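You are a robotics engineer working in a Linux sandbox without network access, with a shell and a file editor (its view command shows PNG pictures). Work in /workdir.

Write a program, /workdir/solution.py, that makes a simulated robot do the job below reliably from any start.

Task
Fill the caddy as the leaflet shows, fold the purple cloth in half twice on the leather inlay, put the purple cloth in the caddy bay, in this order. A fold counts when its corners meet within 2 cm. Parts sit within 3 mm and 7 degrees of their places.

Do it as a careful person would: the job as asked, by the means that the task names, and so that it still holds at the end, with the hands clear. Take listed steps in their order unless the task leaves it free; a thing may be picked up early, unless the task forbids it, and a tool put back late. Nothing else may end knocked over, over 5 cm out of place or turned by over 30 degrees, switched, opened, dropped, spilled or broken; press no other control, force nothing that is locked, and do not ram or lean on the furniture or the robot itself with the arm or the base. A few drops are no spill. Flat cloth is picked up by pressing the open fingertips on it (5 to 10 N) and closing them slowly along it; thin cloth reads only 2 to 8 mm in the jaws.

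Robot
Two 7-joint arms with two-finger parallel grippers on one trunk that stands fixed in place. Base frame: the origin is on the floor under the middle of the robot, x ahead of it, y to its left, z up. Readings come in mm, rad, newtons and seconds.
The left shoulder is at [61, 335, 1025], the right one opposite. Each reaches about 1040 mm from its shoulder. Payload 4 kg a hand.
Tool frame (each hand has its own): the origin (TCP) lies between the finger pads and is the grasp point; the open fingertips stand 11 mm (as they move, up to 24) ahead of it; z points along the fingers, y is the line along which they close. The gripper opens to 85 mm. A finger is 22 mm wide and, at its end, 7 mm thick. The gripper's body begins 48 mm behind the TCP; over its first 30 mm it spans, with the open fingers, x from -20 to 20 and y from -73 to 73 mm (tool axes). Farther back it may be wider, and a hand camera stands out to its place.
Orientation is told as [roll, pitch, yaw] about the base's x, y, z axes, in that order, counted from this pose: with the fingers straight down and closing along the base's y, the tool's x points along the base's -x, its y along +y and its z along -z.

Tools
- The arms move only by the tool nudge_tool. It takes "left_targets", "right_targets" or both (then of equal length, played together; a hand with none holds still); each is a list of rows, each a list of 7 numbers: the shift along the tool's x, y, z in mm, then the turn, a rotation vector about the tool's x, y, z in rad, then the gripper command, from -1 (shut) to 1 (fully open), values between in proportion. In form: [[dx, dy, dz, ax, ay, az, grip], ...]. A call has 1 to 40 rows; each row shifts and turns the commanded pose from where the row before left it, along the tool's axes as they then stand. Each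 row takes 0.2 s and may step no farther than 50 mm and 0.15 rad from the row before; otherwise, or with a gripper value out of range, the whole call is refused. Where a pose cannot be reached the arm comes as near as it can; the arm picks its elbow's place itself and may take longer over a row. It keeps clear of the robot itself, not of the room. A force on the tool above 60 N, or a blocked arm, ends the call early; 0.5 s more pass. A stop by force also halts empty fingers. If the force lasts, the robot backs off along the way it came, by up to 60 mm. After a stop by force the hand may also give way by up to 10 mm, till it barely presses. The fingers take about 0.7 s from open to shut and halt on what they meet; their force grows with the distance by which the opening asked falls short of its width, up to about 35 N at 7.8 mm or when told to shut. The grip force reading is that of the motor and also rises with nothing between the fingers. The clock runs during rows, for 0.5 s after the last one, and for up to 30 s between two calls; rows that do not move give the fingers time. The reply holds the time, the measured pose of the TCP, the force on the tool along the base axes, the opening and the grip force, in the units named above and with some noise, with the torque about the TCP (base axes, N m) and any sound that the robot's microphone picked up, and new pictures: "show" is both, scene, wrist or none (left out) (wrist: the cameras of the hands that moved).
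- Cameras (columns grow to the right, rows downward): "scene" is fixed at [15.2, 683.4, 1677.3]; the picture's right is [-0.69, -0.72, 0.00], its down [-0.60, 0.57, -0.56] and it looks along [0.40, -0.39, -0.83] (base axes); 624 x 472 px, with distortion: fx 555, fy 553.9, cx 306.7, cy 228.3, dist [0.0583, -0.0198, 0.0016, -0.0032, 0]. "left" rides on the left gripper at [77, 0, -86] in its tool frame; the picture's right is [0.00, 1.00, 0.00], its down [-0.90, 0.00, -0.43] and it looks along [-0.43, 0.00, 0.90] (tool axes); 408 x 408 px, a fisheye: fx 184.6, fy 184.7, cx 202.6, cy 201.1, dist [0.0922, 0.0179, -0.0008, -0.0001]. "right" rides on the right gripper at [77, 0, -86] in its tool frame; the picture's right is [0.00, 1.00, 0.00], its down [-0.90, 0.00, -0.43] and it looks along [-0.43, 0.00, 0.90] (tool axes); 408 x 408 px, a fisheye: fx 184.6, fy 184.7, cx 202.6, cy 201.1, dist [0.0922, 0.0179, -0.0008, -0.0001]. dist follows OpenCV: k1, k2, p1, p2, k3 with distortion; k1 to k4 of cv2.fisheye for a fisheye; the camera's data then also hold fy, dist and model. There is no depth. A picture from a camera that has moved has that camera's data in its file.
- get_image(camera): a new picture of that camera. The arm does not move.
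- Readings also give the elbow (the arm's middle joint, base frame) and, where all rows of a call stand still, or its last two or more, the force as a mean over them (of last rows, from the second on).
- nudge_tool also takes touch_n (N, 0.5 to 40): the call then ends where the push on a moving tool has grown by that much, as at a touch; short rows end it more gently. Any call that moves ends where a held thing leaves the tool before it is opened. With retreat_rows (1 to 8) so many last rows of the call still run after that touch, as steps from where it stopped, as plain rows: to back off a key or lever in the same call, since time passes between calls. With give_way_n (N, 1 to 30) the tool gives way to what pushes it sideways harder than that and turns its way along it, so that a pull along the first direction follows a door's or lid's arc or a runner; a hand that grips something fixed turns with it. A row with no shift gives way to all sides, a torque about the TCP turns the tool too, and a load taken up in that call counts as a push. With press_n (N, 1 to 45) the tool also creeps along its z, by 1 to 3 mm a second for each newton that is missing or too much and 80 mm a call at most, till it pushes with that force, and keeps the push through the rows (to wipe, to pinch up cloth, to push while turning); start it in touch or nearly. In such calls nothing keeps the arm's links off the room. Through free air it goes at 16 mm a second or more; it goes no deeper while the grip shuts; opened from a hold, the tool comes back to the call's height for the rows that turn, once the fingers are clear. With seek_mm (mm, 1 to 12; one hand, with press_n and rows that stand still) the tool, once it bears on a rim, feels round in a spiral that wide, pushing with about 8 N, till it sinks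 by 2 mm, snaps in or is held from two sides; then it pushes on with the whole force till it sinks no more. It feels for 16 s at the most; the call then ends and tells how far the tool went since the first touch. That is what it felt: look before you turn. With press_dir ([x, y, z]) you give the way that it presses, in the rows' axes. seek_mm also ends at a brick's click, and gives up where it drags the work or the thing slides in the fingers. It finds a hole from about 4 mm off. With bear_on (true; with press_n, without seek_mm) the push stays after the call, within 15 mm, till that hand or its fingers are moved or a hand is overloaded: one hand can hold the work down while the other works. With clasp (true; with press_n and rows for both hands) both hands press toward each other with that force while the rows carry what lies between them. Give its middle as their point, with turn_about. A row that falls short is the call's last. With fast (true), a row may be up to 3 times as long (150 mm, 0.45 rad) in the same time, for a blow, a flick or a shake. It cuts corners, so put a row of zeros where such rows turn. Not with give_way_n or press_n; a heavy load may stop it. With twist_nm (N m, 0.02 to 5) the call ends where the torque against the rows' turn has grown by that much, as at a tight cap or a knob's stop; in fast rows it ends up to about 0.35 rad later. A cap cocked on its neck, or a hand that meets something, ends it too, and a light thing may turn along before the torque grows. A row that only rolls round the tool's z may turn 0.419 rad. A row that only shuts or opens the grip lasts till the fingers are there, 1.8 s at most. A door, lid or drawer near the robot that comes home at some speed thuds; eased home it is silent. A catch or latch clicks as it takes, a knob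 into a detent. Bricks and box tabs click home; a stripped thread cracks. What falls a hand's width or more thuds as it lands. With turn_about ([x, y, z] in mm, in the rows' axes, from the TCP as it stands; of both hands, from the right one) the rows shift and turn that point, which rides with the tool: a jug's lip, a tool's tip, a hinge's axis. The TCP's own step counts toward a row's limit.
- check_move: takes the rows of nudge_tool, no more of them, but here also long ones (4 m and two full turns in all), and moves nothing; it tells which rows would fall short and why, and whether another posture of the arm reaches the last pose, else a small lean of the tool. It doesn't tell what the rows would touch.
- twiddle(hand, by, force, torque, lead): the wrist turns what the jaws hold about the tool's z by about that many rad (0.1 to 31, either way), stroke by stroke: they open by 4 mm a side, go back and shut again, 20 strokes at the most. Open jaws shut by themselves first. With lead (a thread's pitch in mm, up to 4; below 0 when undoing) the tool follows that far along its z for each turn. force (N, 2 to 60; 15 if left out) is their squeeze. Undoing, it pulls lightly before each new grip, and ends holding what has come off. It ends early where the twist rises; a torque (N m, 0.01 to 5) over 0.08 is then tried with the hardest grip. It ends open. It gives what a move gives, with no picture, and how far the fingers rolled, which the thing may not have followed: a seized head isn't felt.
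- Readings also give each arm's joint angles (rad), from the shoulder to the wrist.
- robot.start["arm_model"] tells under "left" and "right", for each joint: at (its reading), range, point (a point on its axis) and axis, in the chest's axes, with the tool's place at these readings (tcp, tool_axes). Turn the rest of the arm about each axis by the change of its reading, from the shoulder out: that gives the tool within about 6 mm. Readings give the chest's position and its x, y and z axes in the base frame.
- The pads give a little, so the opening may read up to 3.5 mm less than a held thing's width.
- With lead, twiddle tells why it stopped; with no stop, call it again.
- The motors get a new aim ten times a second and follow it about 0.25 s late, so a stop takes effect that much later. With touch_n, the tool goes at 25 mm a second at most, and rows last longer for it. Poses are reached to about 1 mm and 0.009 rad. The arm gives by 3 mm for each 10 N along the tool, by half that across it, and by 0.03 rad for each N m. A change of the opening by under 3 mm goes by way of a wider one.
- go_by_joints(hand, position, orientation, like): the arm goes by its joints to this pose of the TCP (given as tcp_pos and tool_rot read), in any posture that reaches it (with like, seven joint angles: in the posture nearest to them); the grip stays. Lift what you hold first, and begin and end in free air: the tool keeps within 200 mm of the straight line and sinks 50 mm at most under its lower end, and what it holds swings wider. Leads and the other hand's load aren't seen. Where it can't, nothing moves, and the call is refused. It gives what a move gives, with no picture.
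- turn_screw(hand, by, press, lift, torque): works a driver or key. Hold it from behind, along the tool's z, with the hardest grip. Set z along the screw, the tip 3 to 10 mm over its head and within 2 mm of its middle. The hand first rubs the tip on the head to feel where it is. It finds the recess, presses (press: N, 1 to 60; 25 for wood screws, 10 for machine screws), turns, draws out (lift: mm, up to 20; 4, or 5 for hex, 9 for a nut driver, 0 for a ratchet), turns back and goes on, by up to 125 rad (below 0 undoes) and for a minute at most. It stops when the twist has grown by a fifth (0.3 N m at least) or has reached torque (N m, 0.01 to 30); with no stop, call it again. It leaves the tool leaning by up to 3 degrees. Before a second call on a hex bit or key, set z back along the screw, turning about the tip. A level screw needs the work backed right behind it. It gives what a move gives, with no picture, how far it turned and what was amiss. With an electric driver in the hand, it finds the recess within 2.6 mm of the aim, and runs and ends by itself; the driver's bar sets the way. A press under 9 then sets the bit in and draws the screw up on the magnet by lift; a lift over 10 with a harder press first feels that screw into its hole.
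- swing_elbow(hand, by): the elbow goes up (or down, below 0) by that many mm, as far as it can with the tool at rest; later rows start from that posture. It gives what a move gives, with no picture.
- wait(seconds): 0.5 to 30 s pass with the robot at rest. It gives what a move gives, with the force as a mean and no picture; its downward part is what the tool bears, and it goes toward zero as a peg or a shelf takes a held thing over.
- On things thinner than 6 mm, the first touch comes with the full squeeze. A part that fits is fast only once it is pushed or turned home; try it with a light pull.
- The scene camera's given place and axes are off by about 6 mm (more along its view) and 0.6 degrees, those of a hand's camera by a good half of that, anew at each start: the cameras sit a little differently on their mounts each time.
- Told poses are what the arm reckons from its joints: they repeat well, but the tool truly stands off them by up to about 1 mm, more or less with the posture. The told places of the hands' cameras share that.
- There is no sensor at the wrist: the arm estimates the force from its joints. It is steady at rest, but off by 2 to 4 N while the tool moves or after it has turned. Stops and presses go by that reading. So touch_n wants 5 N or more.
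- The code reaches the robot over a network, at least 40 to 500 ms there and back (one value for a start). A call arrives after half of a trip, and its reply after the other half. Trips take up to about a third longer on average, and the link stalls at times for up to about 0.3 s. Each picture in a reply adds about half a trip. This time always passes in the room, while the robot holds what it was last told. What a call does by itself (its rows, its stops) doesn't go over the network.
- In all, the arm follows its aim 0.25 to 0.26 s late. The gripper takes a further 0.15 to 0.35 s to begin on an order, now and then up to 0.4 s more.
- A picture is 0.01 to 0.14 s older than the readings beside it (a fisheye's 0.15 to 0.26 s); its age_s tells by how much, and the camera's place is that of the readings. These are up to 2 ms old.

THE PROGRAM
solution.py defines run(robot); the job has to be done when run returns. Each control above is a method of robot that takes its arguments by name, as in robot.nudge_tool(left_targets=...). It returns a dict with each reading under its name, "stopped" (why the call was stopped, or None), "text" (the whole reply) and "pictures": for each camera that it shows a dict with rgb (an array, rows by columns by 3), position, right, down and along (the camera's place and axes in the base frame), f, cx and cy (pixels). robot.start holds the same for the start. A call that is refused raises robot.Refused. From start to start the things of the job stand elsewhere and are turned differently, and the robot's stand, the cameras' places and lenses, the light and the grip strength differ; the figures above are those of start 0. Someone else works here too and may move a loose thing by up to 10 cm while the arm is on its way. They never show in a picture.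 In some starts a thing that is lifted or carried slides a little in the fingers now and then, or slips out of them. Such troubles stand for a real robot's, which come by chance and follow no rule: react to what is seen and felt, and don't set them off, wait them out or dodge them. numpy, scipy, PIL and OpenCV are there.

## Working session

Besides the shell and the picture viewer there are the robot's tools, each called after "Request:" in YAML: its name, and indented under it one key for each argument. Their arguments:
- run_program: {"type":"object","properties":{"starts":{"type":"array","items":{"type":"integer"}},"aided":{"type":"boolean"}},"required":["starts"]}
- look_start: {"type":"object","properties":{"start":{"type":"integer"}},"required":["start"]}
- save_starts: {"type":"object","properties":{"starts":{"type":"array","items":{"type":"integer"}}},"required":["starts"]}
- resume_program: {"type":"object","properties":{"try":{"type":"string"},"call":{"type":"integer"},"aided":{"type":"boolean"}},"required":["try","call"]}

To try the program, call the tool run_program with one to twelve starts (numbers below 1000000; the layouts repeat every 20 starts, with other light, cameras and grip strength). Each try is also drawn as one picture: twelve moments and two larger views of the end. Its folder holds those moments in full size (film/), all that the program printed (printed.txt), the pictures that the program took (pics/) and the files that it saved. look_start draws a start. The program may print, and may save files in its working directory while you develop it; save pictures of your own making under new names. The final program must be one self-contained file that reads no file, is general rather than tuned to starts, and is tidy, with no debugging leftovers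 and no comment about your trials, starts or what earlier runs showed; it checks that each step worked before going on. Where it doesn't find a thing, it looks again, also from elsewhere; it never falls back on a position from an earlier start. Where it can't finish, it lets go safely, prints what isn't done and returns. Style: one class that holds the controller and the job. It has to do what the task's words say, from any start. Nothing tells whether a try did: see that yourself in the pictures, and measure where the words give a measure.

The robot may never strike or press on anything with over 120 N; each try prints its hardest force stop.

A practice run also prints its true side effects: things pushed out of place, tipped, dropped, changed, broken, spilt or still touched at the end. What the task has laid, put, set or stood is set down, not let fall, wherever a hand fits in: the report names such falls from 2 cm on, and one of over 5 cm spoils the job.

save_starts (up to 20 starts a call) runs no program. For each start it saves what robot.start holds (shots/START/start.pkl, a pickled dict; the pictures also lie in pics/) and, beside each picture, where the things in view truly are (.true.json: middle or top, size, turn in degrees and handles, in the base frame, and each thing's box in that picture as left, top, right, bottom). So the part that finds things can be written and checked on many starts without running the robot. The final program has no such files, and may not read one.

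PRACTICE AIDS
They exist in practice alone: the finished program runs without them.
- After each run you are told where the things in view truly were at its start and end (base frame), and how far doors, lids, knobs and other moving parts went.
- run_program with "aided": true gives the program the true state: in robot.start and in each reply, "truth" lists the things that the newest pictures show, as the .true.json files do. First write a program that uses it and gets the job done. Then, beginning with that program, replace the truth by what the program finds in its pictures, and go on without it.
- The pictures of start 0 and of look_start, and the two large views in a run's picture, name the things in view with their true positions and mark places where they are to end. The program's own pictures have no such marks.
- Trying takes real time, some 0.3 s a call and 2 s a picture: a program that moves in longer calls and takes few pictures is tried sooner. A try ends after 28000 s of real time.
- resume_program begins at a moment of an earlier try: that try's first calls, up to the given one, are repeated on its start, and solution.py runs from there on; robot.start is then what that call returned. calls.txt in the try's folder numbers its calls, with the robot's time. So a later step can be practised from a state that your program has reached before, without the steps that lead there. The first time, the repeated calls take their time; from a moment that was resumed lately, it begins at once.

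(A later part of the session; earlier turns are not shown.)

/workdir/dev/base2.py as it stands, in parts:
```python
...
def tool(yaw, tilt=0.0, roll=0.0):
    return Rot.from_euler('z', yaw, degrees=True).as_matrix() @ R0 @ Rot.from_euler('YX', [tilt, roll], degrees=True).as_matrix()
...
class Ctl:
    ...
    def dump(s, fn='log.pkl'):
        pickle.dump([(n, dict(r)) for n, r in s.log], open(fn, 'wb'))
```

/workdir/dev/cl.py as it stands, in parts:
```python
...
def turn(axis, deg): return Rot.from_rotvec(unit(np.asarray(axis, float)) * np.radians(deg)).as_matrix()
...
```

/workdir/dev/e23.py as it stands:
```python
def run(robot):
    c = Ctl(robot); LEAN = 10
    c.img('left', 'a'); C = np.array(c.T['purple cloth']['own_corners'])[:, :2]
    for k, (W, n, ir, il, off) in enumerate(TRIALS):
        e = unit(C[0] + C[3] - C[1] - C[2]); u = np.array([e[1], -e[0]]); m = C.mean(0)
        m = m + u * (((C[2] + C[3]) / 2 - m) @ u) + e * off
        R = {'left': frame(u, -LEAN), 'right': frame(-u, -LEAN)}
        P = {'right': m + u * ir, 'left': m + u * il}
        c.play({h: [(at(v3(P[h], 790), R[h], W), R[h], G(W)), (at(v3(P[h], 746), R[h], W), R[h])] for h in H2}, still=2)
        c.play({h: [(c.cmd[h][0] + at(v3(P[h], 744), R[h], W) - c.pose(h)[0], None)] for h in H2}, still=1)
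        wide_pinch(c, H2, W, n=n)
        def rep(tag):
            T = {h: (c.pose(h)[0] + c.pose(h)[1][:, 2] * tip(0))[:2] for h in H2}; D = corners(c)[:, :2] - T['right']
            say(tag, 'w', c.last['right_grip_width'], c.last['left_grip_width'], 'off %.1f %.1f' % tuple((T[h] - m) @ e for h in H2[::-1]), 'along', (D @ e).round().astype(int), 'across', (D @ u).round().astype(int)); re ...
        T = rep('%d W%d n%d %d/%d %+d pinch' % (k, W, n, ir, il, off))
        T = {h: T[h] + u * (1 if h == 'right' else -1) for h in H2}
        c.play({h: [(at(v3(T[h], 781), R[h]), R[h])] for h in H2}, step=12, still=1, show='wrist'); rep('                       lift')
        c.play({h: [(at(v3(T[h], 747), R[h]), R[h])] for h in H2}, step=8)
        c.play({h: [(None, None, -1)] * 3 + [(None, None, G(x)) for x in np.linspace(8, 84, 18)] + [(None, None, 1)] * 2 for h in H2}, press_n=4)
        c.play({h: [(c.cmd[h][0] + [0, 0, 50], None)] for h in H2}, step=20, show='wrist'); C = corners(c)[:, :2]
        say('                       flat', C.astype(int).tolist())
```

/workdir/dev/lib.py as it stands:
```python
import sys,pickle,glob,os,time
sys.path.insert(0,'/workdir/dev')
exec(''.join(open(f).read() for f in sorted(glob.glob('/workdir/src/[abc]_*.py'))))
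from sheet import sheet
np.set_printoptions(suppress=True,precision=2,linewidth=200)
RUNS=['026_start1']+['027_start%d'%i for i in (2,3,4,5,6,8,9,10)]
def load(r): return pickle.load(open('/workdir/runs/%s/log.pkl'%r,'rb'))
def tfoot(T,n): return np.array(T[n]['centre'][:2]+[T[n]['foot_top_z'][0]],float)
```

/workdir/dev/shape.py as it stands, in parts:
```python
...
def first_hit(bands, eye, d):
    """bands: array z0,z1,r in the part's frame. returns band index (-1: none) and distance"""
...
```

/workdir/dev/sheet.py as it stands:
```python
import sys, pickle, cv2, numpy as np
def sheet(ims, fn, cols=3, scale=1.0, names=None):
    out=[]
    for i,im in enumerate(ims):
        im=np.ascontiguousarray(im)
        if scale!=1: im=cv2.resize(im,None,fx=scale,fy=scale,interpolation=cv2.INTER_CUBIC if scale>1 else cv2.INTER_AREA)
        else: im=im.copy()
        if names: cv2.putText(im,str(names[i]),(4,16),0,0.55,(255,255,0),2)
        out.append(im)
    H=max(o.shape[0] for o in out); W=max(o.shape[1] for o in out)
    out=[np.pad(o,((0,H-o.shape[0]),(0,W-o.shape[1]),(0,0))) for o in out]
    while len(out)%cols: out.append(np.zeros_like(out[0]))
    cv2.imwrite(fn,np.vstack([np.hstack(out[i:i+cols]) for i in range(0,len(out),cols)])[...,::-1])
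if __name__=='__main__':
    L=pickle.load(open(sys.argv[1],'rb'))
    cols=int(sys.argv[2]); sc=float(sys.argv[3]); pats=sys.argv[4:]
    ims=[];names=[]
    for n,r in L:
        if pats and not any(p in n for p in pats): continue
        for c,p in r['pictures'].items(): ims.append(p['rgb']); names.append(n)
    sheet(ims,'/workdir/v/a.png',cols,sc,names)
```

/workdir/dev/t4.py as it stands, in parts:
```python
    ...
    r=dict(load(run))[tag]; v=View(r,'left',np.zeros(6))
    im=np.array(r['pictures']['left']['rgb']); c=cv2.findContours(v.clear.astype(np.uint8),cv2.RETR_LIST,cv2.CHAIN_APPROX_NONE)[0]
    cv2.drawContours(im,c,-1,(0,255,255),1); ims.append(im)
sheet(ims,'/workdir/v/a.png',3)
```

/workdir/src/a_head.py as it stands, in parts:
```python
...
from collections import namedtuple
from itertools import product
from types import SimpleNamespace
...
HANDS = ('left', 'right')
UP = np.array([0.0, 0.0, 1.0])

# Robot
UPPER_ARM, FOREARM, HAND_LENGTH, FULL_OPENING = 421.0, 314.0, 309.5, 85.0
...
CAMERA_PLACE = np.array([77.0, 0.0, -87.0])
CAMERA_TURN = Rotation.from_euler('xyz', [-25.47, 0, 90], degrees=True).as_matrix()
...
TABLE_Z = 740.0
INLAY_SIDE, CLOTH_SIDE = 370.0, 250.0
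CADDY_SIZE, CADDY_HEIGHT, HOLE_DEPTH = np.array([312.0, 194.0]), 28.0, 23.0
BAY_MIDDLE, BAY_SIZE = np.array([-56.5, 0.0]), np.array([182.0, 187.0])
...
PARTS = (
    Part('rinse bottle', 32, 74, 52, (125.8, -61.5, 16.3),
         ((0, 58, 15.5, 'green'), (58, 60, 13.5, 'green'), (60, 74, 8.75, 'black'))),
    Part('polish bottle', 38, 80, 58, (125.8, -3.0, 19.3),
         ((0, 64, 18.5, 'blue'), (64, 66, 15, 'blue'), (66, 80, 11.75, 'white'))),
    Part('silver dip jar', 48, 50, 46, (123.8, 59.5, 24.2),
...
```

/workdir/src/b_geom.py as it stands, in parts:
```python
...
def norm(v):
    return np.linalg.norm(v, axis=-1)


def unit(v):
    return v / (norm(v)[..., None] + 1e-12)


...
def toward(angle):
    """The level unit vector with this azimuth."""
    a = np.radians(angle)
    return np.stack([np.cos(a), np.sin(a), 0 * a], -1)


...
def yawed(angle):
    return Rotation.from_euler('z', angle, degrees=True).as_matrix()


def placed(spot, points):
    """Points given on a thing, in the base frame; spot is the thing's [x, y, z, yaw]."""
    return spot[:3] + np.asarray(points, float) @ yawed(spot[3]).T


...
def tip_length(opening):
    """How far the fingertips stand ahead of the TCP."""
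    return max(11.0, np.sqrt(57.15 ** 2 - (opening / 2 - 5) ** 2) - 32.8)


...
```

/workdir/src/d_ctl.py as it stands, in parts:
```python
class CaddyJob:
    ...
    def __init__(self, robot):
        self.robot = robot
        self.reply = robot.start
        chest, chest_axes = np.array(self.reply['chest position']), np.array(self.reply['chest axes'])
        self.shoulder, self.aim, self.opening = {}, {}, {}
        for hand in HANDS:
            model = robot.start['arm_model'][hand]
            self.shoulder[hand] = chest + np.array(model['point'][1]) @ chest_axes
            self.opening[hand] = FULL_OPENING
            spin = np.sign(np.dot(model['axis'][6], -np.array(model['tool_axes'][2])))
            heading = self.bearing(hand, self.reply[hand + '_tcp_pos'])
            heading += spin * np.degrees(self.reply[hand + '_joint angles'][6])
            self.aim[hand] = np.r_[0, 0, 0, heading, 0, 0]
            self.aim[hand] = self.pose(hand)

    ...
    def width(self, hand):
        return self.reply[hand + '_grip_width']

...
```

```bash
cd /workdir; cat > src/c_view.py <<'E'


# ---------------------------------------------------------------- pictures

class View:
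    """A picture of a hand camera. The camera's told place is corrected by its mount, a shift and a turn."""

    def __init__(self, reply, hand, mount):
        picture = reply['pictures'][hand]
        self.rgb = cv2.GaussianBlur(np.asarray(picture['rgb'], np.float32), (0, 0), 0.6)
        self.focal = np.array([picture['f'], picture['fy']])
        self.centre = np.array([picture['cx'], picture['cy']])
        self.lens = np.r_[picture['dist'][3::-1], 1.0]
        self.told = np.array([picture['right'], picture['down'], picture['along']]).T
        self.tcp, self.tool = np.array(reply[hand + '_tcp_pos']), self.told @ CAMERA_TURN.T
        self.remount(mount)
        self.clear = self.clear_part(reply[hand + '_grip_width'])
        self.level = np.percentile(self.rgb[self.clear > 0].mean(-1), 70)
        self.tone = self.tone_of(self.rgb)

    def remount(self, mount):
        self.place = self.tcp + self.tool @ (CAMERA_PLACE + mount[:3])
        self.axes = self.told @ Rotation.from_rotvec(mount[3:6], degrees=True).as_matrix()

    def project(self, points):
        q = (points - self.place) @ self.axes
        aside = norm(q[..., :2]) + 1e-9
        angle = np.arctan2(aside, q[..., 2])
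        return q[..., :2] * (angle * np.polyval(self.lens, angle ** 2) / aside)[..., None] * self.focal + self.centre

    def on_level(self, pixels, z):
        """Where the pixels' rays meet the height z."""
        flat = (pixels - self.centre) / self.focal
        angles = np.linspace(0, 1.6, 800)
        angle = np.interp(norm(flat), angles * np.polyval(self.lens, angles ** 2), angles)[..., None]
        rays = np.concatenate([unit(flat) * np.sin(angle), np.cos(angle)], -1) @ self.axes.T
        return self.place + rays * ((z - self.place[2]) / np.minimum(rays[..., 2:], -1e-3))

    def clear_part(self, opening):
        """1 where the picture shows the room, 0 on the hand and outside the lens."""
        mask = np.zeros(self.rgb.shape[:2], np.uint8)
        cv2.circle(mask, tuple(map(int, self.centre)), int(1.18 * self.focal[0]), 1, -1)
        tip, half = tip_length(opening), opening / 2
        cuts = [(12, half - 1, half + 9, tip + 1), (12, half - 1, half + 14, tip - 36),
                (20, 0.8 * half - 3, half + 24, tip - 48), (21, 12, 68, -70), (32, 0, 60, -72), (40, 0, 60, -130)]
        for side, pair in product((-1, 1), zip(cuts, cuts[1:])):
            corners = np.array([(x, side * y, z) for wide, *ys, z in pair for x in (-wide, wide) for y in ys])
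            pixels = self.project(self.tcp + corners @ self.tool.T)
            cv2.fillConvexPoly(mask, cv2.convexHull(pixels.astype(np.int32)), 0)
        return mask.astype(np.float32)

    def tone_of(self, rgb):
        """Redness, blueness and lightness, as logarithms."""
        red, green, blue = np.moveaxis(np.log(rgb.astype(np.float32) + 8), -1, 0)
        return np.dstack([red - green, blue - green, (red + green + blue) / 3 - float(np.log(self.level + 8))])

    @cached_property
    def ground(self):
        """The tone that the picture would have without the small things in it."""
        scale = min(1.0, 21 * (self.place[2] - TABLE_Z) / (130 * self.focal[0]))
        small = cv2.resize(np.dstack([self.rgb, self.clear]), None, fx=scale, fy=scale, interpolation=cv2.INTER_AREA)
        neutral = np.indices(small.shape[:2]).sum(0)[..., None] % 2 * 255
        median = cv2.medianBlur(np.where(small[..., 3:] > 0.5, small[..., :3], neutral).astype(np.uint8), 21)
        return self.tone_of(cv2.resize(median, self.clear.shape[::-1]))

    @cached_property
    def dark(self):
        return ramp(self.ground[..., 2] - self.tone[..., 2], 0.1, 0.5)

    @cached_property
    def purple(self):
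        return ramp(self.tone[..., 1], -0.05, 0.12) * ramp(self.tone[..., 0], -0.02, 0.05)

    @cached_property
    def white(self):
        return ramp(self.tone[..., 1], -0.25, -0.15) * ramp(self.tone[..., 2], -0.25, -0.05) * (1 - self.purple)

    @cached_property
    def leather(self):
        """High on the inlay and on the cloth, low on the wood of the table."""
        return np.maximum(self.purple, ramp(self.tone[..., 0] + self.tone[..., 1], -0.08, 0.04))


def ramp(value, low, high):
    return np.clip((value - low) / (high - low), 0, 1)


def sample(image, pixels):
    """The image's values at the pixels, 0 outside it."""
    flat = np.asarray(pixels, np.float32).reshape(-1, 2)
    padded = np.pad(flat, ((0, 512 - len(flat) % 512), (0, 0))).reshape(-1, 512, 2)
    values = cv2.remap(image, padded, None, cv2.INTER_LINEAR).reshape(-1, *image.shape[2:])
    return values[:len(flat)].reshape(*pixels.shape[:-1], *image.shape[2:])


def level_grid(middle, half, step):
    xs, ys = (np.arange(-h, h + step / 2, step) for h in np.broadcast_to(half, 2))
    return middle + np.stack(np.meshgrid(xs, ys, [0.0], indexing='ij'), -1)[:, :, 0]


def seen_at(views, feature, points):
    """A feature of the pictures at the points, nearer cameras counting more; nan where none sees them."""
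    total = weights = 0.0
    for view in views:
        pixels = view.project(points)
        weight = (sample(view.clear, pixels) > 0.99) / norm(points - view.place) ** 3
        total, weights = total + weight * sample(getattr(view, feature), pixels), weights + weight
    return total / np.where(weights > 0, weights, np.nan)


def frame_points(size, step=4.0):
    """Points along the sides of a rectangle."""
    corners = CORNERS * [*size, 0] / 2
    return np.vstack([np.linspace(a, b, int(norm(b - a) / step), endpoint=False)
                      for a, b in zip(corners, np.roll(corners, -1, 0))])


def best_placement(views, feature, marks, middle, half, yaws, step=3.0):
    """The spot where a flat thing's marks, as (points, weight), agree best with a feature, and that score."""
    reach = int(max(norm(points).max() for points, _ in marks) / step) + 2
    grid = level_grid(middle, np.add(half, reach * step), step)
    image = np.nan_to_num(seen_at(views, feature, grid) - 0.5).astype(np.float32)
    best = None, -np.inf
    for yaw in yaws:
        kernel = np.zeros((2 * reach + 1,) * 2, np.float32)
        for points, weight in marks:
            cells = np.rint(points @ yawed(yaw).T / step).astype(int) + reach
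            np.add.at(kernel, (cells[:, 0], cells[:, 1]), weight / len(points))
        scores = cv2.matchTemplate(image, kernel, cv2.TM_CCORR)
        i, j = np.unravel_index(scores.argmax(), scores.shape)
        if scores[i, j] > best[1]:
            best = np.r_[grid[i + reach, j + reach], yaw], scores[i, j]
    return best


# ---------------------------------------------------------------- the flat things

def find_inlay(views):
    marks = [(frame_points([INLAY_SIDE + 12 * side] * 2), -side) for side in (-1, 1)]
    return best_placement(views, 'leather', marks, WORK_MIDDLE, WORK_HALF, np.arange(-45, 45, 3.0))


def find_leaflet(views):
    """The middle of the leaflet's lower edge; its x points away from the robot."""
    def line(start, end):
        return np.linspace((*start, 0), (*end, 0), 80)
    half = LEAFLET_WIDTH / 2
    marks = [(line((9, -half), (9, half)), 1), (line((-9, -half), (-9, half)), -0.6)]
    marks += [(line((5, side * (half + 15)), (15, side * (half + 40))), -0.2) for side in (-1, 1)]
    return best_placement(views, 'white', marks, WORK_MIDDLE + [250, 0, 0], WORK_HALF, np.arange(-40, 41, 2.0))


def leaflet_points(spot):
    return placed(spot, [(u * LEAFLET_LEAN, v * LEAFLET_WIDTH, u * LEAFLET_HEIGHT)
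                         for u in np.linspace(0, 1, 12) for v in np.linspace(-0.5, 0.5, 17)])


def hole_rings(parts, offsets, count=36):
    """Points round the parts' holes, as [hole, way round, offset from the rim]."""
    holes = np.array([part.hole for part in parts])[:, None, None]
    return holes * [1, 1, 0] + toward(np.arange(count) * 360 / count)[:, None] * (holes[..., 2] + offsets)[..., None]


def find_caddy(views, free, middle, half, yaws):
    """The middle of the caddy's top, from its dark frame and the free holes; its x points to the holes."""
    marks = [(frame_points(CADDY_SIZE - 7), 0.5), (frame_points(CADDY_SIZE + 16), -0.25),
             (frame_points(BAY_SIZE - 50) + [*BAY_MIDDLE, 0], -0.25)]
    if free:
        marks += [(hole_rings(free, np.array([gap])).reshape(-1, 3), weight * len(free) / len(PARTS))
                  for gap, weight in ((-4.5, 1), (4.5, -1))]
    spot, score = best_placement(views, 'dark', marks, np.r_[middle[:2], TABLE_Z + CADDY_HEIGHT], half, yaws)
    return spot, score / (0.5 + len(free) / len(PARTS))


def rim_pixels(view, caddy, free):
    """The pixels on the rims of the free holes, and the holes (x, y, radius) that they belong to."""
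    grey = view.rgb[..., :2].mean(-1)
    shifts = level_grid(np.zeros(3), 6, 1.0).reshape(-1, 1, 1, 1, 3)
    sides = sample(grey, view.project(placed(caddy, hole_rings(free, np.array([-1.5, 1.5]), 18)) + shifts))
    shift = shifts[np.diff(np.log(sides + 8)).sum(axis=(1, 2, 3)).argmax()]
    pixels = view.project(placed(caddy, hole_rings(free, np.linspace(-4, 4, 41))) + shift).reshape(-1, 41, 2)
    profiles = sample(grey, pixels)
    slopes = np.gradient(cv2.GaussianBlur(profiles, (13, 1), 2.0), axis=1)
    peak = slopes.argmax(1)[:, None]
    inner, outer = (np.take_along_axis(profiles, np.clip(peak + d, 0, 40), 1)[:, 0] for d in (-10, 10))
    good = (abs(peak[:, 0] - 20) < 15) & (outer > 1.3 * inner + 5) & (sample(view.clear, pixels).min(1) > 0.99)
    weights = np.maximum(slopes - 0.4 * slopes.max(1, keepdims=True), 1e-9) * (abs(np.arange(41) - peak) < 10)
    rims = np.einsum('nk,nkj->nj', weights / weights.sum(1, keepdims=True), pixels)
    return rims[good], np.repeat([part.hole for part in free], 36, axis=0)[good]


def fit_caddy(views, caddy, free, mount=None):
    """Fits the caddy, and with a mount also that, to the holes' rims. Tells the share of the rims that fit."""
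    rims = [rim_pixels(view, caddy, free) for view in views]
    slack = np.array([30, 30, 0.01, 2]) if mount is None else np.array([30, 30, 3, 10, 4, 4, 4, 0.5, 0.5, 0.5])

    def misses(change):
        spot, errors = caddy + change[:4], []
        for view, (pixels, holes) in zip(views, rims):
            if mount is not None:
                view.remount(mount + change[4:])
            errors.append(norm(view.on_level(pixels, spot[2]) - placed(spot, holes * [1, 1, 0])) - holes[:, 2])
        return np.concatenate([*errors, 0.3 * change / slack])

    rough = least_squares(misses, 0 * slack, loss='soft_l1', f_scale=0.5).x
    change = least_squares(misses, rough, loss='cauchy', f_scale=0.4).x
    share = (abs(misses(change)[:-len(slack)]) < 0.8).sum() / (36 * len(free) * len(views))
    return caddy + change[:4], None if mount is None else mount + change[4:], share
E
python - <<'E'
s=open('/workdir/src/a_head.py').read()
s=s.replace("from itertools import product","from functools import cached_property\nfrom itertools import product")
s=s.replace("UP = np.array([0.0, 0.0, 1.0])\n","UP = np.array([0.0, 0.0, 1.0])\nCORNERS = np.array([(-1.0, -1, 0), (1, -1, 0), (1, 1, 0), (-1, 1, 0)])\n")
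s=s.replace("INLAY_SIDE, CLOTH_SIDE = 370.0, 250.0\n","WORK_MIDDLE, WORK_HALF = np.array([520.0, 150.0, TABLE_Z]), np.array([340.0, 560.0])\nINLAY_SIDE, CLOTH_SIDE = 370.0, 250.0\nLEAFLET_WIDTH, LEAFLET_HEIGHT, LEAFLET_LEAN = 420.0, 265.0, 135.0\n")
open('/workdir/src/a_head.py','w').write(s)
E
cat > dev/t6.py <<'E'
from lib import *
out={}
for run in RUNS:
    L=load(run); T=L[8][1]['T']; D=dict(L); t0=time.time()
    V=[View(D['sv%d'%k],'left',np.zeros(6)) for k in range(3)]
    inl,s1=find_inlay(V); lf,s2=find_leaflet(V); t1=time.time()
    cad,s3=find_caddy(V,PARTS,WORK_MIDDLE,WORK_HALF,np.arange(0,360,3.)); t2=time.time()
    C=[View(D['cad%d'%k],'left',np.zeros(6)) for k in range(4)]
    c2,m,sh=fit_caddy(C,cad,PARTS,np.zeros(6)); c2,m,sh=fit_caddy(C,c2,PARTS,m)
    l=T['silver care set leaflet']; ls=np.r_[l['centre'][:2],740,l['yaw']+90]; lt=np.r_[placed(ls,[-96,0,0]),ls[3]]
    tc=np.r_[T['caddy']['centre'][:2],768,T['caddy']['yaw']+90]
    print(run[4:],'inlay',(inl-np.r_[T['leather inlay']['top'],0])[[0,1,3]],'%.2f'%s1,'leaf',(lf-lt)[[0,1,3]].round(),'%.2f'%s2,'cad',(cad-tc)[[0,1,3]],'%.2f'%s3,c2-tc,m,'%.2f'%sh,'t %.1f %.1f %.1f'%(t1-t0,t2-t1,time.time()-t2))
    out[run]=(c2,m,lf,inl)
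pickle.dump(out,open('/workdir/v/cal.pkl','wb'))
E
python dev/t6.py
```

```text
start1 inlay [ 0. -7.  0.] 0.65 leaf [-4. -5.  1.] 0.94 cad [-1. -6.  0.] 0.70 [ 0.23 -0.88  0.33  0.43] [ 0.44 -7.63 -1.22  0.37  0.98 -0.1 ] 0.90 t 0.7 0.3 0.3
start2 inlay [-4. -6.  0.] 0.53 leaf [ 3. -4. -1.] 0.78 cad [ 1. -5.  0.] 0.79 [-0.23 -0.06  0.87  0.4 ] [-5.15 -5.57  4.8   0.49  0.08 -0.11] 0.93 t 0.6 0.3 0.3
start3 inlay [ 2. -1.  0.] 0.84 leaf [ 6.  4. -1.] 0.97 cad [ 1. -3.  0.] 0.61 [0.94 0.1  0.88 0.38] [-0.18 -0.04 -4.51  0.1   0.29 -0.32] 0.94 t 0.5 0.3 0.3
start4 inlay [-4.  8.  0.] 0.54 leaf [4. 2. 0.] 0.91 cad [-2.  6.  0.] 0.71 [ 0.1   2.11  3.9  -1.  ] [-0.57  3.54 -0.41  0.39  0.01  0.63] 0.92 t 0.7 0.4 0.3
start5 inlay [0. 1. 0.] 0.85 leaf [ 1.  1. -1.] 0.99 cad [ 2. -1.  0.] 0.73 [ 0.27 -1.73 -3.02  0.77] [ 0.58 -2.01  1.3   0.08  0.83 -0.76] 0.91 t 0.6 0.4 0.3
start6 inlay [ 1. -3.  0.] 0.58 leaf [-1.  2.  1.] 0.91 cad [ 0. -2.  0.] 0.68 [ 0.15  1.06 -1.06 -0.59] [ 0.77 -0.8  -1.39 -0.35  0.12  0.81] 0.93 t 0.7 0.4 0.3
start8 inlay [ 3. -1.  0.] 0.78 leaf [5. 2. 0.] 0.90 cad [2. 0. 0.] 0.69 [ 0.29 -0.2  -0.79  0.22] [-2.45  1.4   3.57 -0.4   0.23  0.34] 0.92 t 0.6 0.4 0.3
start9 inlay [0. 4. 0.] 0.88 leaf [ 4.  8. -1.] 0.98 cad [-1.  5.  0.] 0.78 [ 0.26  1.63 -2.04 -0.77] [-0.93  3.89  6.37 -0.04 -0.31  0.82] 0.92 t 0.6 0.4 0.3
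start10 inlay [ 2. -3.  0.] 0.78 leaf [ 4. -4.  0.] 1.00 cad [ 4. -2.  0.] 0.72 [ 0.45  1.27 -0.45 -0.61] [-1.7  -1.8   0.89  0.09 -0.15  0.59] 0.93 t 0.6 0.4 0.3
```

```bash
cd /workdir; python - <<'E'
s=open('/workdir/src/c_view.py').read()
s=s.replace("np.array([30, 30, 3, 10, 4, 4, 4, 0.5, 0.5, 0.5])","np.array([30, 30, 0.2, 10, 4, 4, 4, 0.5, 0.5, 0.5])")
open('/workdir/src/c_view.py','w').write(s)
E
sed -i "s/for k in range(4)\]$/for k in range(4)]+V[:2]/" dev/t6.py; python dev/t6.py | sed 's/inlay.*cad/ /'; python - <<'E'
import sys; sys.path.insert(0,'/workdir/dev')
from lib import *
cal=pickle.load(open('/workdir/v/cal.pkl','rb'))
for run in RUNS:
    D=dict(load(run)); c,m,_,_=cal[run]; o=[]
    for k in ['cad0','cad1','cad2','cad3','sv0','sv1','sv4']:
        v=View(D[k],'left',m); s,_,sh=fit_caddy([v],c,PARTS); o.append('%s %.1f'%((s-c)[:2].round(1),sh))
    print(run[4:],*o)
E
```

```text
start1   [-1. -6.  0.] 0.70 [ 0.22 -0.33  0.57  0.12] [ 1.07 -4.63 -1.53  0.19 -0.02 -0.09] 0.86 t 0.6 0.4 0.5
start2   [ 1. -5.  0.] 0.79 [-0.26  0.47  1.75  0.13] [-5.06 -4.31  3.44  0.52 -0.37  0.05] 0.87 t 0.5 0.3 0.3
start3   [ 1. -3.  0.] 0.61 [ 0.91  0.9   1.12 -0.06] [ 0.01  1.92 -4.95  0.06 -0.38 -0.05] 0.85 t 0.4 0.3 0.3
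start4   [-2.  6.  0.] 0.71 [ 0.08  0.59  3.11 -0.14] [-0.8   2.92  0.13  0.5   0.34 -0.17] 0.88 t 0.4 0.2 0.3
start5   [ 2. -1.  0.] 0.73 [ 0.2  -0.12 -2.75 -0.12] [ 1.99 -0.08  1.48 -0.39  0.09 -0.07] 0.79 t 0.4 0.2 0.4
start6   [ 0. -2.  0.] 0.68 [ 0.15  0.25 -0.97 -0.11] [ 0.51 -0.25 -1.7  -0.26  0.03  0.3 ] 0.85 t 0.5 0.2 0.4
start8   [2. 0. 0.] 0.69 [ 0.28  0.43 -1.62 -0.11] [-2.32  3.31  4.34 -0.45 -0.43  0.49] 0.90 t 0.4 0.2 0.3
start9   [-1.  5.  0.] 0.78 [ 0.24  0.25 -2.25  0.03] [-0.64  3.49  6.63 -0.12 -0.07  0.08] 0.81 t 0.4 0.2 0.4
start10   [ 4. -2.  0.] 0.72 [0.39 0.21 0.05 0.03] [-1.18 -1.43  0.42 -0.07 -0.15 -0.1 ] 0.83 t 0.4 0.2 0.4
start1 [-0.1  0.8] 1.0 [-0.3 -0.2] 1.0 [ 0.  -0.2] 1.0 [0.6 0.1] 0.7 [-0.   0.1] 1.0 [0.1 0.2] 0.8 [-1.1 -1.8] 0.2
start2 [-0.   0.2] 1.0 [-0.2  0.1] 1.0 [ 0.  -0.3] 1.0 [ 0.5 -0.3] 0.7 [-0.2  0.8] 1.0 [ 0.1 -0.7] 0.9 [-0.2 -1.3] 0.8
start3 [-0.   0.1] 1.0 [-0.2 -0.2] 1.0 [0.1 0.1] 1.0 [ 0.2 -0.2] 0.7 [-0.4  0.8] 0.9 [ 0.2 -0.9] 0.8 [0.2 0.5] 0.6
start4 [ 0.2 -0.2] 1.0 [-0.   0.3] 1.0 [-0.3  0.1] 1.0 [ 0.3 -0.7] 0.7 [-0.2  0.2] 0.9 [ 0.2 -0.8] 0.8 [ 0.6 -1.9] 0.8
start5 [-0.2  0.3] 1.0 [-0.2 -0.3] 1.0 [0.1 0.1] 1.0 [0.8 0.4] 0.8 [0.7 0.1] 0.7 [-0.4 -0.2] 0.5 [0.2 0.3] 0.5
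start6 [0. 0.] 1.0 [ 0.1 -0.1] 1.0 [0.1 0.2] 1.0 [-0.4 -0.1] 0.7 [-0.2  0.1] 0.8 [ 0.3 -0.7] 0.6 [0.2 0.1] 0.4
start8 [0.1 0.2] 1.0 [-0.1 -0.3] 1.0 [0.2 0.2] 1.0 [-0.2 -0.4] 0.8 [-0.2  0.3] 1.0 [ 0.1 -0.5] 0.9 [0.6 1.2] 0.0
start9 [ 0.  -0.1] 1.0 [0.  0.2] 1.0 [-0.1  0.3] 1.0 [ 0.1 -0.4] 0.8 [-0.4 -0.8] 0.8 [ 0.3 -1.2] 0.5 [-1.2 -0.7] 0.1
start10 [-0.1  0. ] 1.0 [-0.1 -0.1] 1.0 [-0.   0.1] 1.0 [ 0.7 -0.4] 0.7 [-0.1  0.4] 0.9 [ 0.2 -1.1] 0.6 [-0.5  1.4] 0.5
```

```bash
cd /workdir; cat > dev/t7.py <<'E'
from lib import *
cal=pickle.load(open('/workdir/v/cal.pkl','rb'))
for run in RUNS:
    D=dict(load(run)); c,m,_,_=cal[run]
    ks=['cad0','cad1','cad2','cad3','sv0','sv1']; V=[View(D[k],'left',m) for k in ks]
    told=np.array([(np.array(D[k]['pictures']['left']['position'])-v.tcp)@v.tool for k,v in zip(ks,V)])
    Rt=Rotation.from_matrix([ (Rotation.from_euler('xyz',D[k]['left_tool_rot']).as_matrix()@np.diag([-1.,1,-1])).T@v.tool for k,v in zip(ks,V)]).as_rotvec(degrees=True)
    rims=[rim_pixels(v,c,PARTS) for v in V]; f0=V[0].focal.copy(); c0=V[0].centre.copy()
    print(run[4:],'told',told.mean(0),told.std(0),Rt.mean(0),f0,c0)
    for mode in ('z','zr','r','rf','zrf'):
        def mis(x):
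            e=[]; s=c+np.r_[x[:2],0,x[3]]; s[2]=767.3+x[2]*('z' in mode)
            for v,(p,h) in zip(V,rims):
                v.remount(m+x[4:10]); v.focal=f0*(1+x[11]/100*('f' in mode)); d=norm(v.place-s[:3])/200
                e.append(norm(v.on_level(p,s[2])-placed(s,h*[1,1,0]))-h[:,2]-x[10]*d*('r' in mode))
            return np.concatenate(e+[x*.01])
        r=least_squares(mis,np.zeros(12),loss='cauchy',f_scale=.4); x=r.x
        print('   ',mode.ljust(4),'%.1f'%r.cost,'z %.1f'%x[2],m+x[4:10],x[10:])
E
python dev/t7.py | head -36
```

```text
start1 told [ 77.47   0.67 -87.07] [0.88 0.62 0.32] [-0.06 -0.01  0.06] [184.6 184.7] [202.6 201.1]
    z    74.9 z 1.5 [ 0.99 -4.63 -1.83  0.22 -0.02 -0.09] [0. 0.]
    zr   73.5 z 1.4 [ 1.01 -4.59 -1.59  0.21 -0.03 -0.1 ] [-0.05  0.  ]
    r    74.1 z -0.0 [ 1.37 -4.62  0.02  0.08 -0.01 -0.1 ] [-0.05  0.  ]
    rf   73.7 z 0.0 [ 1.22 -4.78  0.33  0.08  0.03 -0.1 ] [-0.05 -0.17]
    zrf  72.4 z 2.1 [ 0.57 -4.85 -1.89  0.28  0.05 -0.09] [-0.04 -0.29]
start2 told [ 77.67  -0.72 -87.13] [0.83 0.66 0.21] [ 0.03 -0.04  0.02] [184.6 184.7] [202.6 201.1]
    z    70.1 z 2.7 [-5.13 -4.31  3.14  0.55 -0.37  0.05] [0. 0.]
    zr   65.9 z 2.7 [-5.09 -4.41  3.12  0.54 -0.34  0.06] [0.1 0. ]
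    r    69.3 z -0.0 [-4.49 -4.41  6.12  0.3  -0.34  0.06] [0.1 0. ]
    rf   55.8 z 0.0 [-4.85 -4.76  7.82  0.2  -0.22  0.04] [ 0.07 -0.78]
    zrf  53.5 z 2.2 [-5.31 -4.76  5.29  0.4  -0.23  0.05] [ 0.08 -0.73]
start3 told [ 77.05  -0.73 -86.86] [0.58 0.44 0.17] [ 0.05 -0.04  0.09] [184.6 184.7] [202.6 201.1]
    z    68.0 z 2.1 [-0.05  1.94 -5.27  0.08 -0.38 -0.04] [0. 0.]
    zr   67.6 z 2.1 [-0.03  1.92 -5.34  0.08 -0.38 -0.04] [0.03 0.  ]
    r    69.5 z -0.0 [ 0.45  1.94 -2.91 -0.1  -0.38 -0.05] [0.02 0.  ]
    rf   59.6 z -0.0 [-0.11  1.14 -1.24 -0.15 -0.12 -0.09] [ 0.02 -0.86]
    zrf  57.4 z 2.2 [-0.6   1.09 -3.76  0.04 -0.11 -0.08] [ 0.02 -0.86]
start4 told [ 77.58  -0.01 -86.8 ] [0.39 0.68 0.19] [-0.05  0.01  0.08] [184.6 184.7] [202.6 201.1]
    z    64.2 z 4.0 [-0.84  2.93 -0.11  0.52  0.34 -0.17] [0. 0.]
    zr   64.1 z 4.2 [-0.86  2.91 -0.28  0.53  0.34 -0.16] [0.02 0.  ]
    r    70.0 z -0.0 [ 0.09  2.93  4.3   0.16  0.35 -0.2 ] [-0.01  0.  ]
    rf   68.6 z -0.0 [-0.09  2.63  4.9   0.14  0.43 -0.2 ] [-0.02 -0.29]
    zrf  62.5 z 4.2 [-1.04  2.61  0.37  0.5   0.44 -0.17] [ 0.01 -0.34]
start5 told [ 76.18   0.24 -87.21] [0.37 0.53 0.17] [ 0.01 -0.06 -0.07] [184.6 184.7] [202.6 201.1]
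    z    96.6 z -2.5 [ 2.1  -0.08  1.92 -0.43  0.09 -0.04] [0. 0.]
    zr   78.7 z -2.5 [ 2.14  0.27  2.5  -0.49 -0.03  0.03] [-0.25  0.  ]
    r    80.5 z 0.0 [ 1.57  0.24 -0.2  -0.28 -0.03  0.05] [-0.24  0.  ]
    rf   79.8 z 0.0 [ 1.65  0.4  -0.7  -0.24 -0.07  0.06] [-0.25  0.21]
    zrf  78.4 z -2.3 [ 2.14  0.38  1.92 -0.44 -0.06  0.04] [-0.25  0.14]
start6 told [ 76.69   0.98 -87.24] [0.68 0.54 0.32] [-0.03  0.03 -0.12] [184.6 184.7] [202.6 201.1]
    z    66.5 z -0.4 [ 0.49 -0.25 -1.58 -0.26  0.03  0.29] [0. 0.]
    zr   58.8 z -0.7 [ 0.52 -0.17 -1.09 -0.28  0.    0.27] [-0.12  0.  ]
    r    59.0 z -0.0 [ 0.38 -0.17 -1.88 -0.22  0.    0.28] [-0.12  0.  ]
    rf   54.9 z 0.0 [-0.02 -0.69 -0.9  -0.24  0.17  0.26] [-0.12 -0.53]
    zrf  54.9 z -0.0 [-0.02 -0.69 -0.86 -0.24  0.17  0.26] [-0.12 -0.53]
```

```bash
cd /workdir; python - <<'E'
s=open('/workdir/src/c_view.py').read()
s=s.replace('''"""A picture of a hand camera. The camera's told place is corrected by its mount, a shift and a turn."""''','''"""A picture of a hand camera. The mount corrects the camera's data: a shift, a turn and a zoom."""''')
s=s.replace("""        self.focal = np.array([picture['f'], picture['fy']])
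""","""        self.told_focal = np.array([picture['f'], picture['fy']])
""")
s=s.replace("""degrees=True).as_matrix()

    def project""","""degrees=True).as_matrix()
        self.focal = self.told_focal * (1 + mount[6])

    def project""")
a=s.index("def fit_caddy")
s=s[:a]+'''def fit_caddy(views, caddy, free, mount=None):
    """Fits the caddy, and with a mount also that, to the holes' rims. Tells the share of the rims that fit."""
    rims = [rim_pixels(view, caddy, free) for view in views]
    slack = np.array([30, 30, 2] if mount is None else [30, 30, 10, 4, 4, 6, 0.5, 0.5, 0.5, 0.008])

    def fitted(change):
        change = change * slack
        return caddy + np.insert(change[:3], 2, 0), None if mount is None else mount + change[3:]

    def misses(change):
        (spot, new_mount), errors = fitted(change), []
        for view, (pixels, holes) in zip(views, rims):
            if mount is not None:
                view.remount(new_mount)
            errors.append(norm(view.on_level(pixels, spot[2]) - placed(spot, holes * [1, 1, 0])) - holes[:, 2])
        return np.concatenate([*errors, 0.3 * change])

    rough = least_squares(misses, 0 * slack, loss='soft_l1', f_scale=0.5).x
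    change = least_squares(misses, rough, loss='cauchy', f_scale=0.4).x
    return *fitted(change), (abs(misses(change)[:-len(slack)]) < 0.8).sum() / (36 * len(free) * len(views))
'''
open('/workdir/src/c_view.py','w').write(s)
s=open('/workdir/src/a_head.py').read()
s=s.replace("np.array([312.0, 194.0]), 28.0, 23.0","np.array([312.0, 194.0]), 27.5, 23.0")
open('/workdir/src/a_head.py','w').write(s)
E
sed -i 's/np.zeros(6)/np.zeros(7)/g' dev/t6.py;  python dev/t6.py | sed 's/inlay.*cad/ /'
cat > dev/t5.py <<'E'
from lib import *
from shape import first_hit
import collections
cal=pickle.load(open('/workdir/v/cal.pkl','rb'))
D=collections.defaultdict(list)
for ri,run in enumerate(RUNS):
    L=load(run); T0=L[5][1]['T']
    ic=np.array(T0['leather inlay']['top'])
    for tag,r in L:
        if not (tag.startswith('sv') or tag.endswith((':top',':hover'))): continue
        v=View(r,'left',cal[run][1]); T=r['T'] if not tag.startswith('sv') else T0
        def add(k,px):
            if len(px)>2: D[k].append(px[np.random.randint(len(px),size=20)])
        def area(k,P):
            uv=v.project(P); m=sample(v.clear,uv)>.99; add(k,sample(v.tone,uv)[m])
        g=np.stack(np.meshgrid(np.linspace(-1,1,15),np.linspace(-1,1,15),[0]),-1).reshape(-1,3)
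        area('cloth',np.array(T0['purple cloth']['centre'])+g*80)
        area('leather',ic+[0,160,0]+g*[170,15,0]); area('wood',ic+[100,-430,0]+g*[150,60,0])
        if 'grey goods tray' in T: area('tray',np.array(T['grey goods tray']['centre'])+g*[140,45,0])
        for p in PARTS:
            if p.name not in T: continue
            b=tfoot(T,p.name)
            if b[1]>300: continue
            c=v.project(b+[0,0,35]); uv=c+np.stack(np.meshgrid(np.arange(-50,51.),np.arange(-50,51.)),-1).reshape(-1,2)
            uv=uv[sample(v.clear,uv)>.99]
            if len(uv)<100: continue
            d=unit(v.on_level(uv,740)-v.place); B=np.array([x[:3] for x in p.bands],float)
            i,t=first_hit(B,v.place-b,d); B2=B.copy(); B2[:,2]*=.5; i2,_=first_hit(B2,v.place-b,d)
            h=(v.place-b)[2]+d[:,2]*np.where(np.isfinite(t),t,0); px=sample(v.tone,uv)
            for k,bd in enumerate(p.bands):
                add(p.name[:5]+' '+bd[3],px[(i==k)&(i2>=0)&(h>bd[0]+4)&(h<bd[1]-4)])
            add(p.name[:5]+' top',px[(i2==len(B)-1)&(h>p.height-.1)])
D={k:np.vstack(x) for k,x in sorted(D.items())}
ims=[]
for k,x in D.items():
    im=np.zeros((200,400,3),np.uint8)+255
    for t in x[np.random.randint(len(x),size=900)]:
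        g=np.exp(t[2]-(t[0]+t[1])/3)*190; col=tuple(np.clip([g*np.exp(t[0]),g,g*np.exp(t[1])],0,235).tolist())
        cv2.circle(im,(int(80+t[0]*100),int(80-t[1]*100)),1,col,-1); cv2.circle(im,(int(350+t[2]*70),int(80-t[1]*100)),1,col,-1)
    for xx in (80,350): cv2.line(im,(xx,0),(xx,200),(0,0,0)); 
    cv2.line(im,(0,80),(400,80),(0,0,0)); cv2.rectangle(im,(0,0),(399,199),(128,128,128)); cv2.putText(im,k,(150,16),0,.55,(0,0,0),1)
    ims.append(im)
    print('%-14s'%k,len(x)//20,*[np.percentile(x[:,i],[15,50,85]) for i in range(3)])
sheet(ims,'/workdir/v/a.png',4)
E
python dev/t5.py
```

```text
start1   [-1. -6.  0.] 0.70 [ 0.26 -0.4  -0.5   0.14] [ 1.14 -4.84  0.09  0.1   0.05 -0.1  -0.  ] 0.86 t 0.7 0.4 0.5
start2   [ 1. -5.  0.] 0.79 [-0.17  0.32 -0.5   0.19] [-4.98 -4.76  7.7   0.22 -0.22  0.03 -0.01] 0.91 t 0.7 0.4 0.5
start3   [ 1. -3.  0.] 0.62 [ 1.01  0.66 -0.5   0.06] [-0.2   1.13 -1.41 -0.13 -0.12 -0.1  -0.01] 0.89 t 0.6 0.4 0.5
start4   [-2.  9.  0.] 0.70 [ 0.21  0.49 -0.5  -0.1 ] [-0.12  2.63  4.68  0.15  0.43 -0.19 -0.  ] 0.89 t 0.7 0.4 0.6
start5   [ 2. -1.  0.] 0.74 [ 0.15 -0.06 -0.5  -0.18] [ 1.56 -0.1  -0.5  -0.28  0.09  0.   -0.  ] 0.78 t 0.7 0.4 0.8
start6   [ 0. -2.  0.] 0.68 [ 0.15  0.12 -0.5  -0.05] [-0.01 -0.84 -1.08 -0.25  0.21  0.28 -0.01] 0.85 t 0.6 0.4 0.6
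start8   [2. 0. 0.] 0.70 [ 0.28  0.35 -0.5  -0.08] [-3.01  2.91  3.92 -0.33 -0.31  0.49 -0.  ] 0.91 t 0.4 0.3 0.3
start9   [-1.  5.  0.] 0.78 [ 0.21  0.11 -0.5   0.1 ] [-1.62  3.18  5.63  0.08  0.04  0.05 -0.01] 0.81 t 0.4 0.3 0.6
start10   [ 4. -2.  0.] 0.73 [ 0.43  0.14 -0.5   0.06] [-1.22 -1.6   1.93 -0.19 -0.1  -0.1  -0.  ] 0.85 t 0.4 0.3 0.4
cloth          159 [0.13 0.17 0.22] [0.17 0.25 0.32] [-0.31 -0.15 -0.04]
dusti black    85 [0.02 0.1  0.23] [-0.28 -0.12 -0.02] [-1.42 -1.1  -0.77]
dusti brown    120 [0.21 0.27 0.33] [-0.45 -0.36 -0.26] [-1.18 -0.97 -0.79]
dusti gold     78 [0.15 0.22 0.32] [-0.76 -0.51 -0.25] [-0.77 -0.43 -0.27]
dusti top      79 [0.19 0.24 0.28] [-0.37 -0.3  -0.25] [-0.73 -0.41 -0.27]
leather        104 [0.28 0.33 0.37] [-0.3  -0.24 -0.2 ] [-0.64 -0.52 -0.41]
polis blue     55 [-0.29 -0.17  0.05] [0.01 0.25 0.37] [-0.99 -0.7  -0.35]
polis top      62 [-0.    0.01  0.06] [-0.09 -0.02 -0.  ] [0.14 0.31 0.43]
polis white    59 [-0.04  0.02  0.09] [-0.08 -0.01  0.09] [-0.33 -0.15  0.03]
rinse black    50 [-0.36 -0.23 -0.11] [-0.45 -0.33 -0.22] [-1.47 -1.1  -0.77]
rinse green    40 [-0.35 -0.15  0.02] [-0.54 -0.36 -0.19] [-0.86 -0.64 -0.21]
rinse top      49 [-0.    0.04  0.11] [-0.17 -0.09 -0.02] [-1.14 -0.87 -0.45]
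rouge red      108 [0.14 0.57 0.8 ] [-0.3  -0.17 -0.06] [-1.15 -0.77 -0.2 ]
rouge top      112 [0.1  0.17 0.22] [-0.6  -0.52 -0.37] [-0.27 -0.01  0.19]
rouge yellow   107 [0.21 0.26 0.32] [-0.64 -0.52 -0.38] [-0.65 -0.43 -0.23]
silve navy     57 [-0.14 -0.06  0.03] [0.1  0.28 0.38] [-1.17 -0.91 -0.61]
silve top      71 [-0.27 -0.18 -0.11] [0.25 0.35 0.45] [-0.69 -0.51 -0.33]
silve white    53 [0.06 0.11 0.15] [-0.17 -0.13 -0.03] [-0.45 -0.3  -0.02]
swab  ochre    102 [0.11 0.2  0.3 ] [-0.96 -0.44 -0.19] [-1.41 -0.54 -0.18]
swab  top      78 [0.   0.02 0.07] [-0.11 -0.03 -0.  ] [-0.01  0.31  0.43]
swab  white    74 [0.07 0.09 0.16] [-0.2  -0.14 -0.08] [-0.23 -0.06  0.08]
tray           179 [-0.01  0.02  0.08] [-0.11 -0.07 -0.01] [-0.03  0.18  0.32]
wax s black    90 [0.08 0.15 0.3 ] [-0.27 -0.14 -0.08] [-1.31 -1.11 -0.57]
wax s orange   91 [0.15 0.44 0.59] [-0.61 -0.38 -0.16] [-0.84 -0.53 -0.23]
wax s top      101 [-0.02  0.06  0.12] [-0.12 -0.07  0.01] [-1.12 -0.79 -0.44]
wood           169 [0.17 0.21 0.25] [-0.39 -0.34 -0.28] [-0.21 -0.07  0.02]
```

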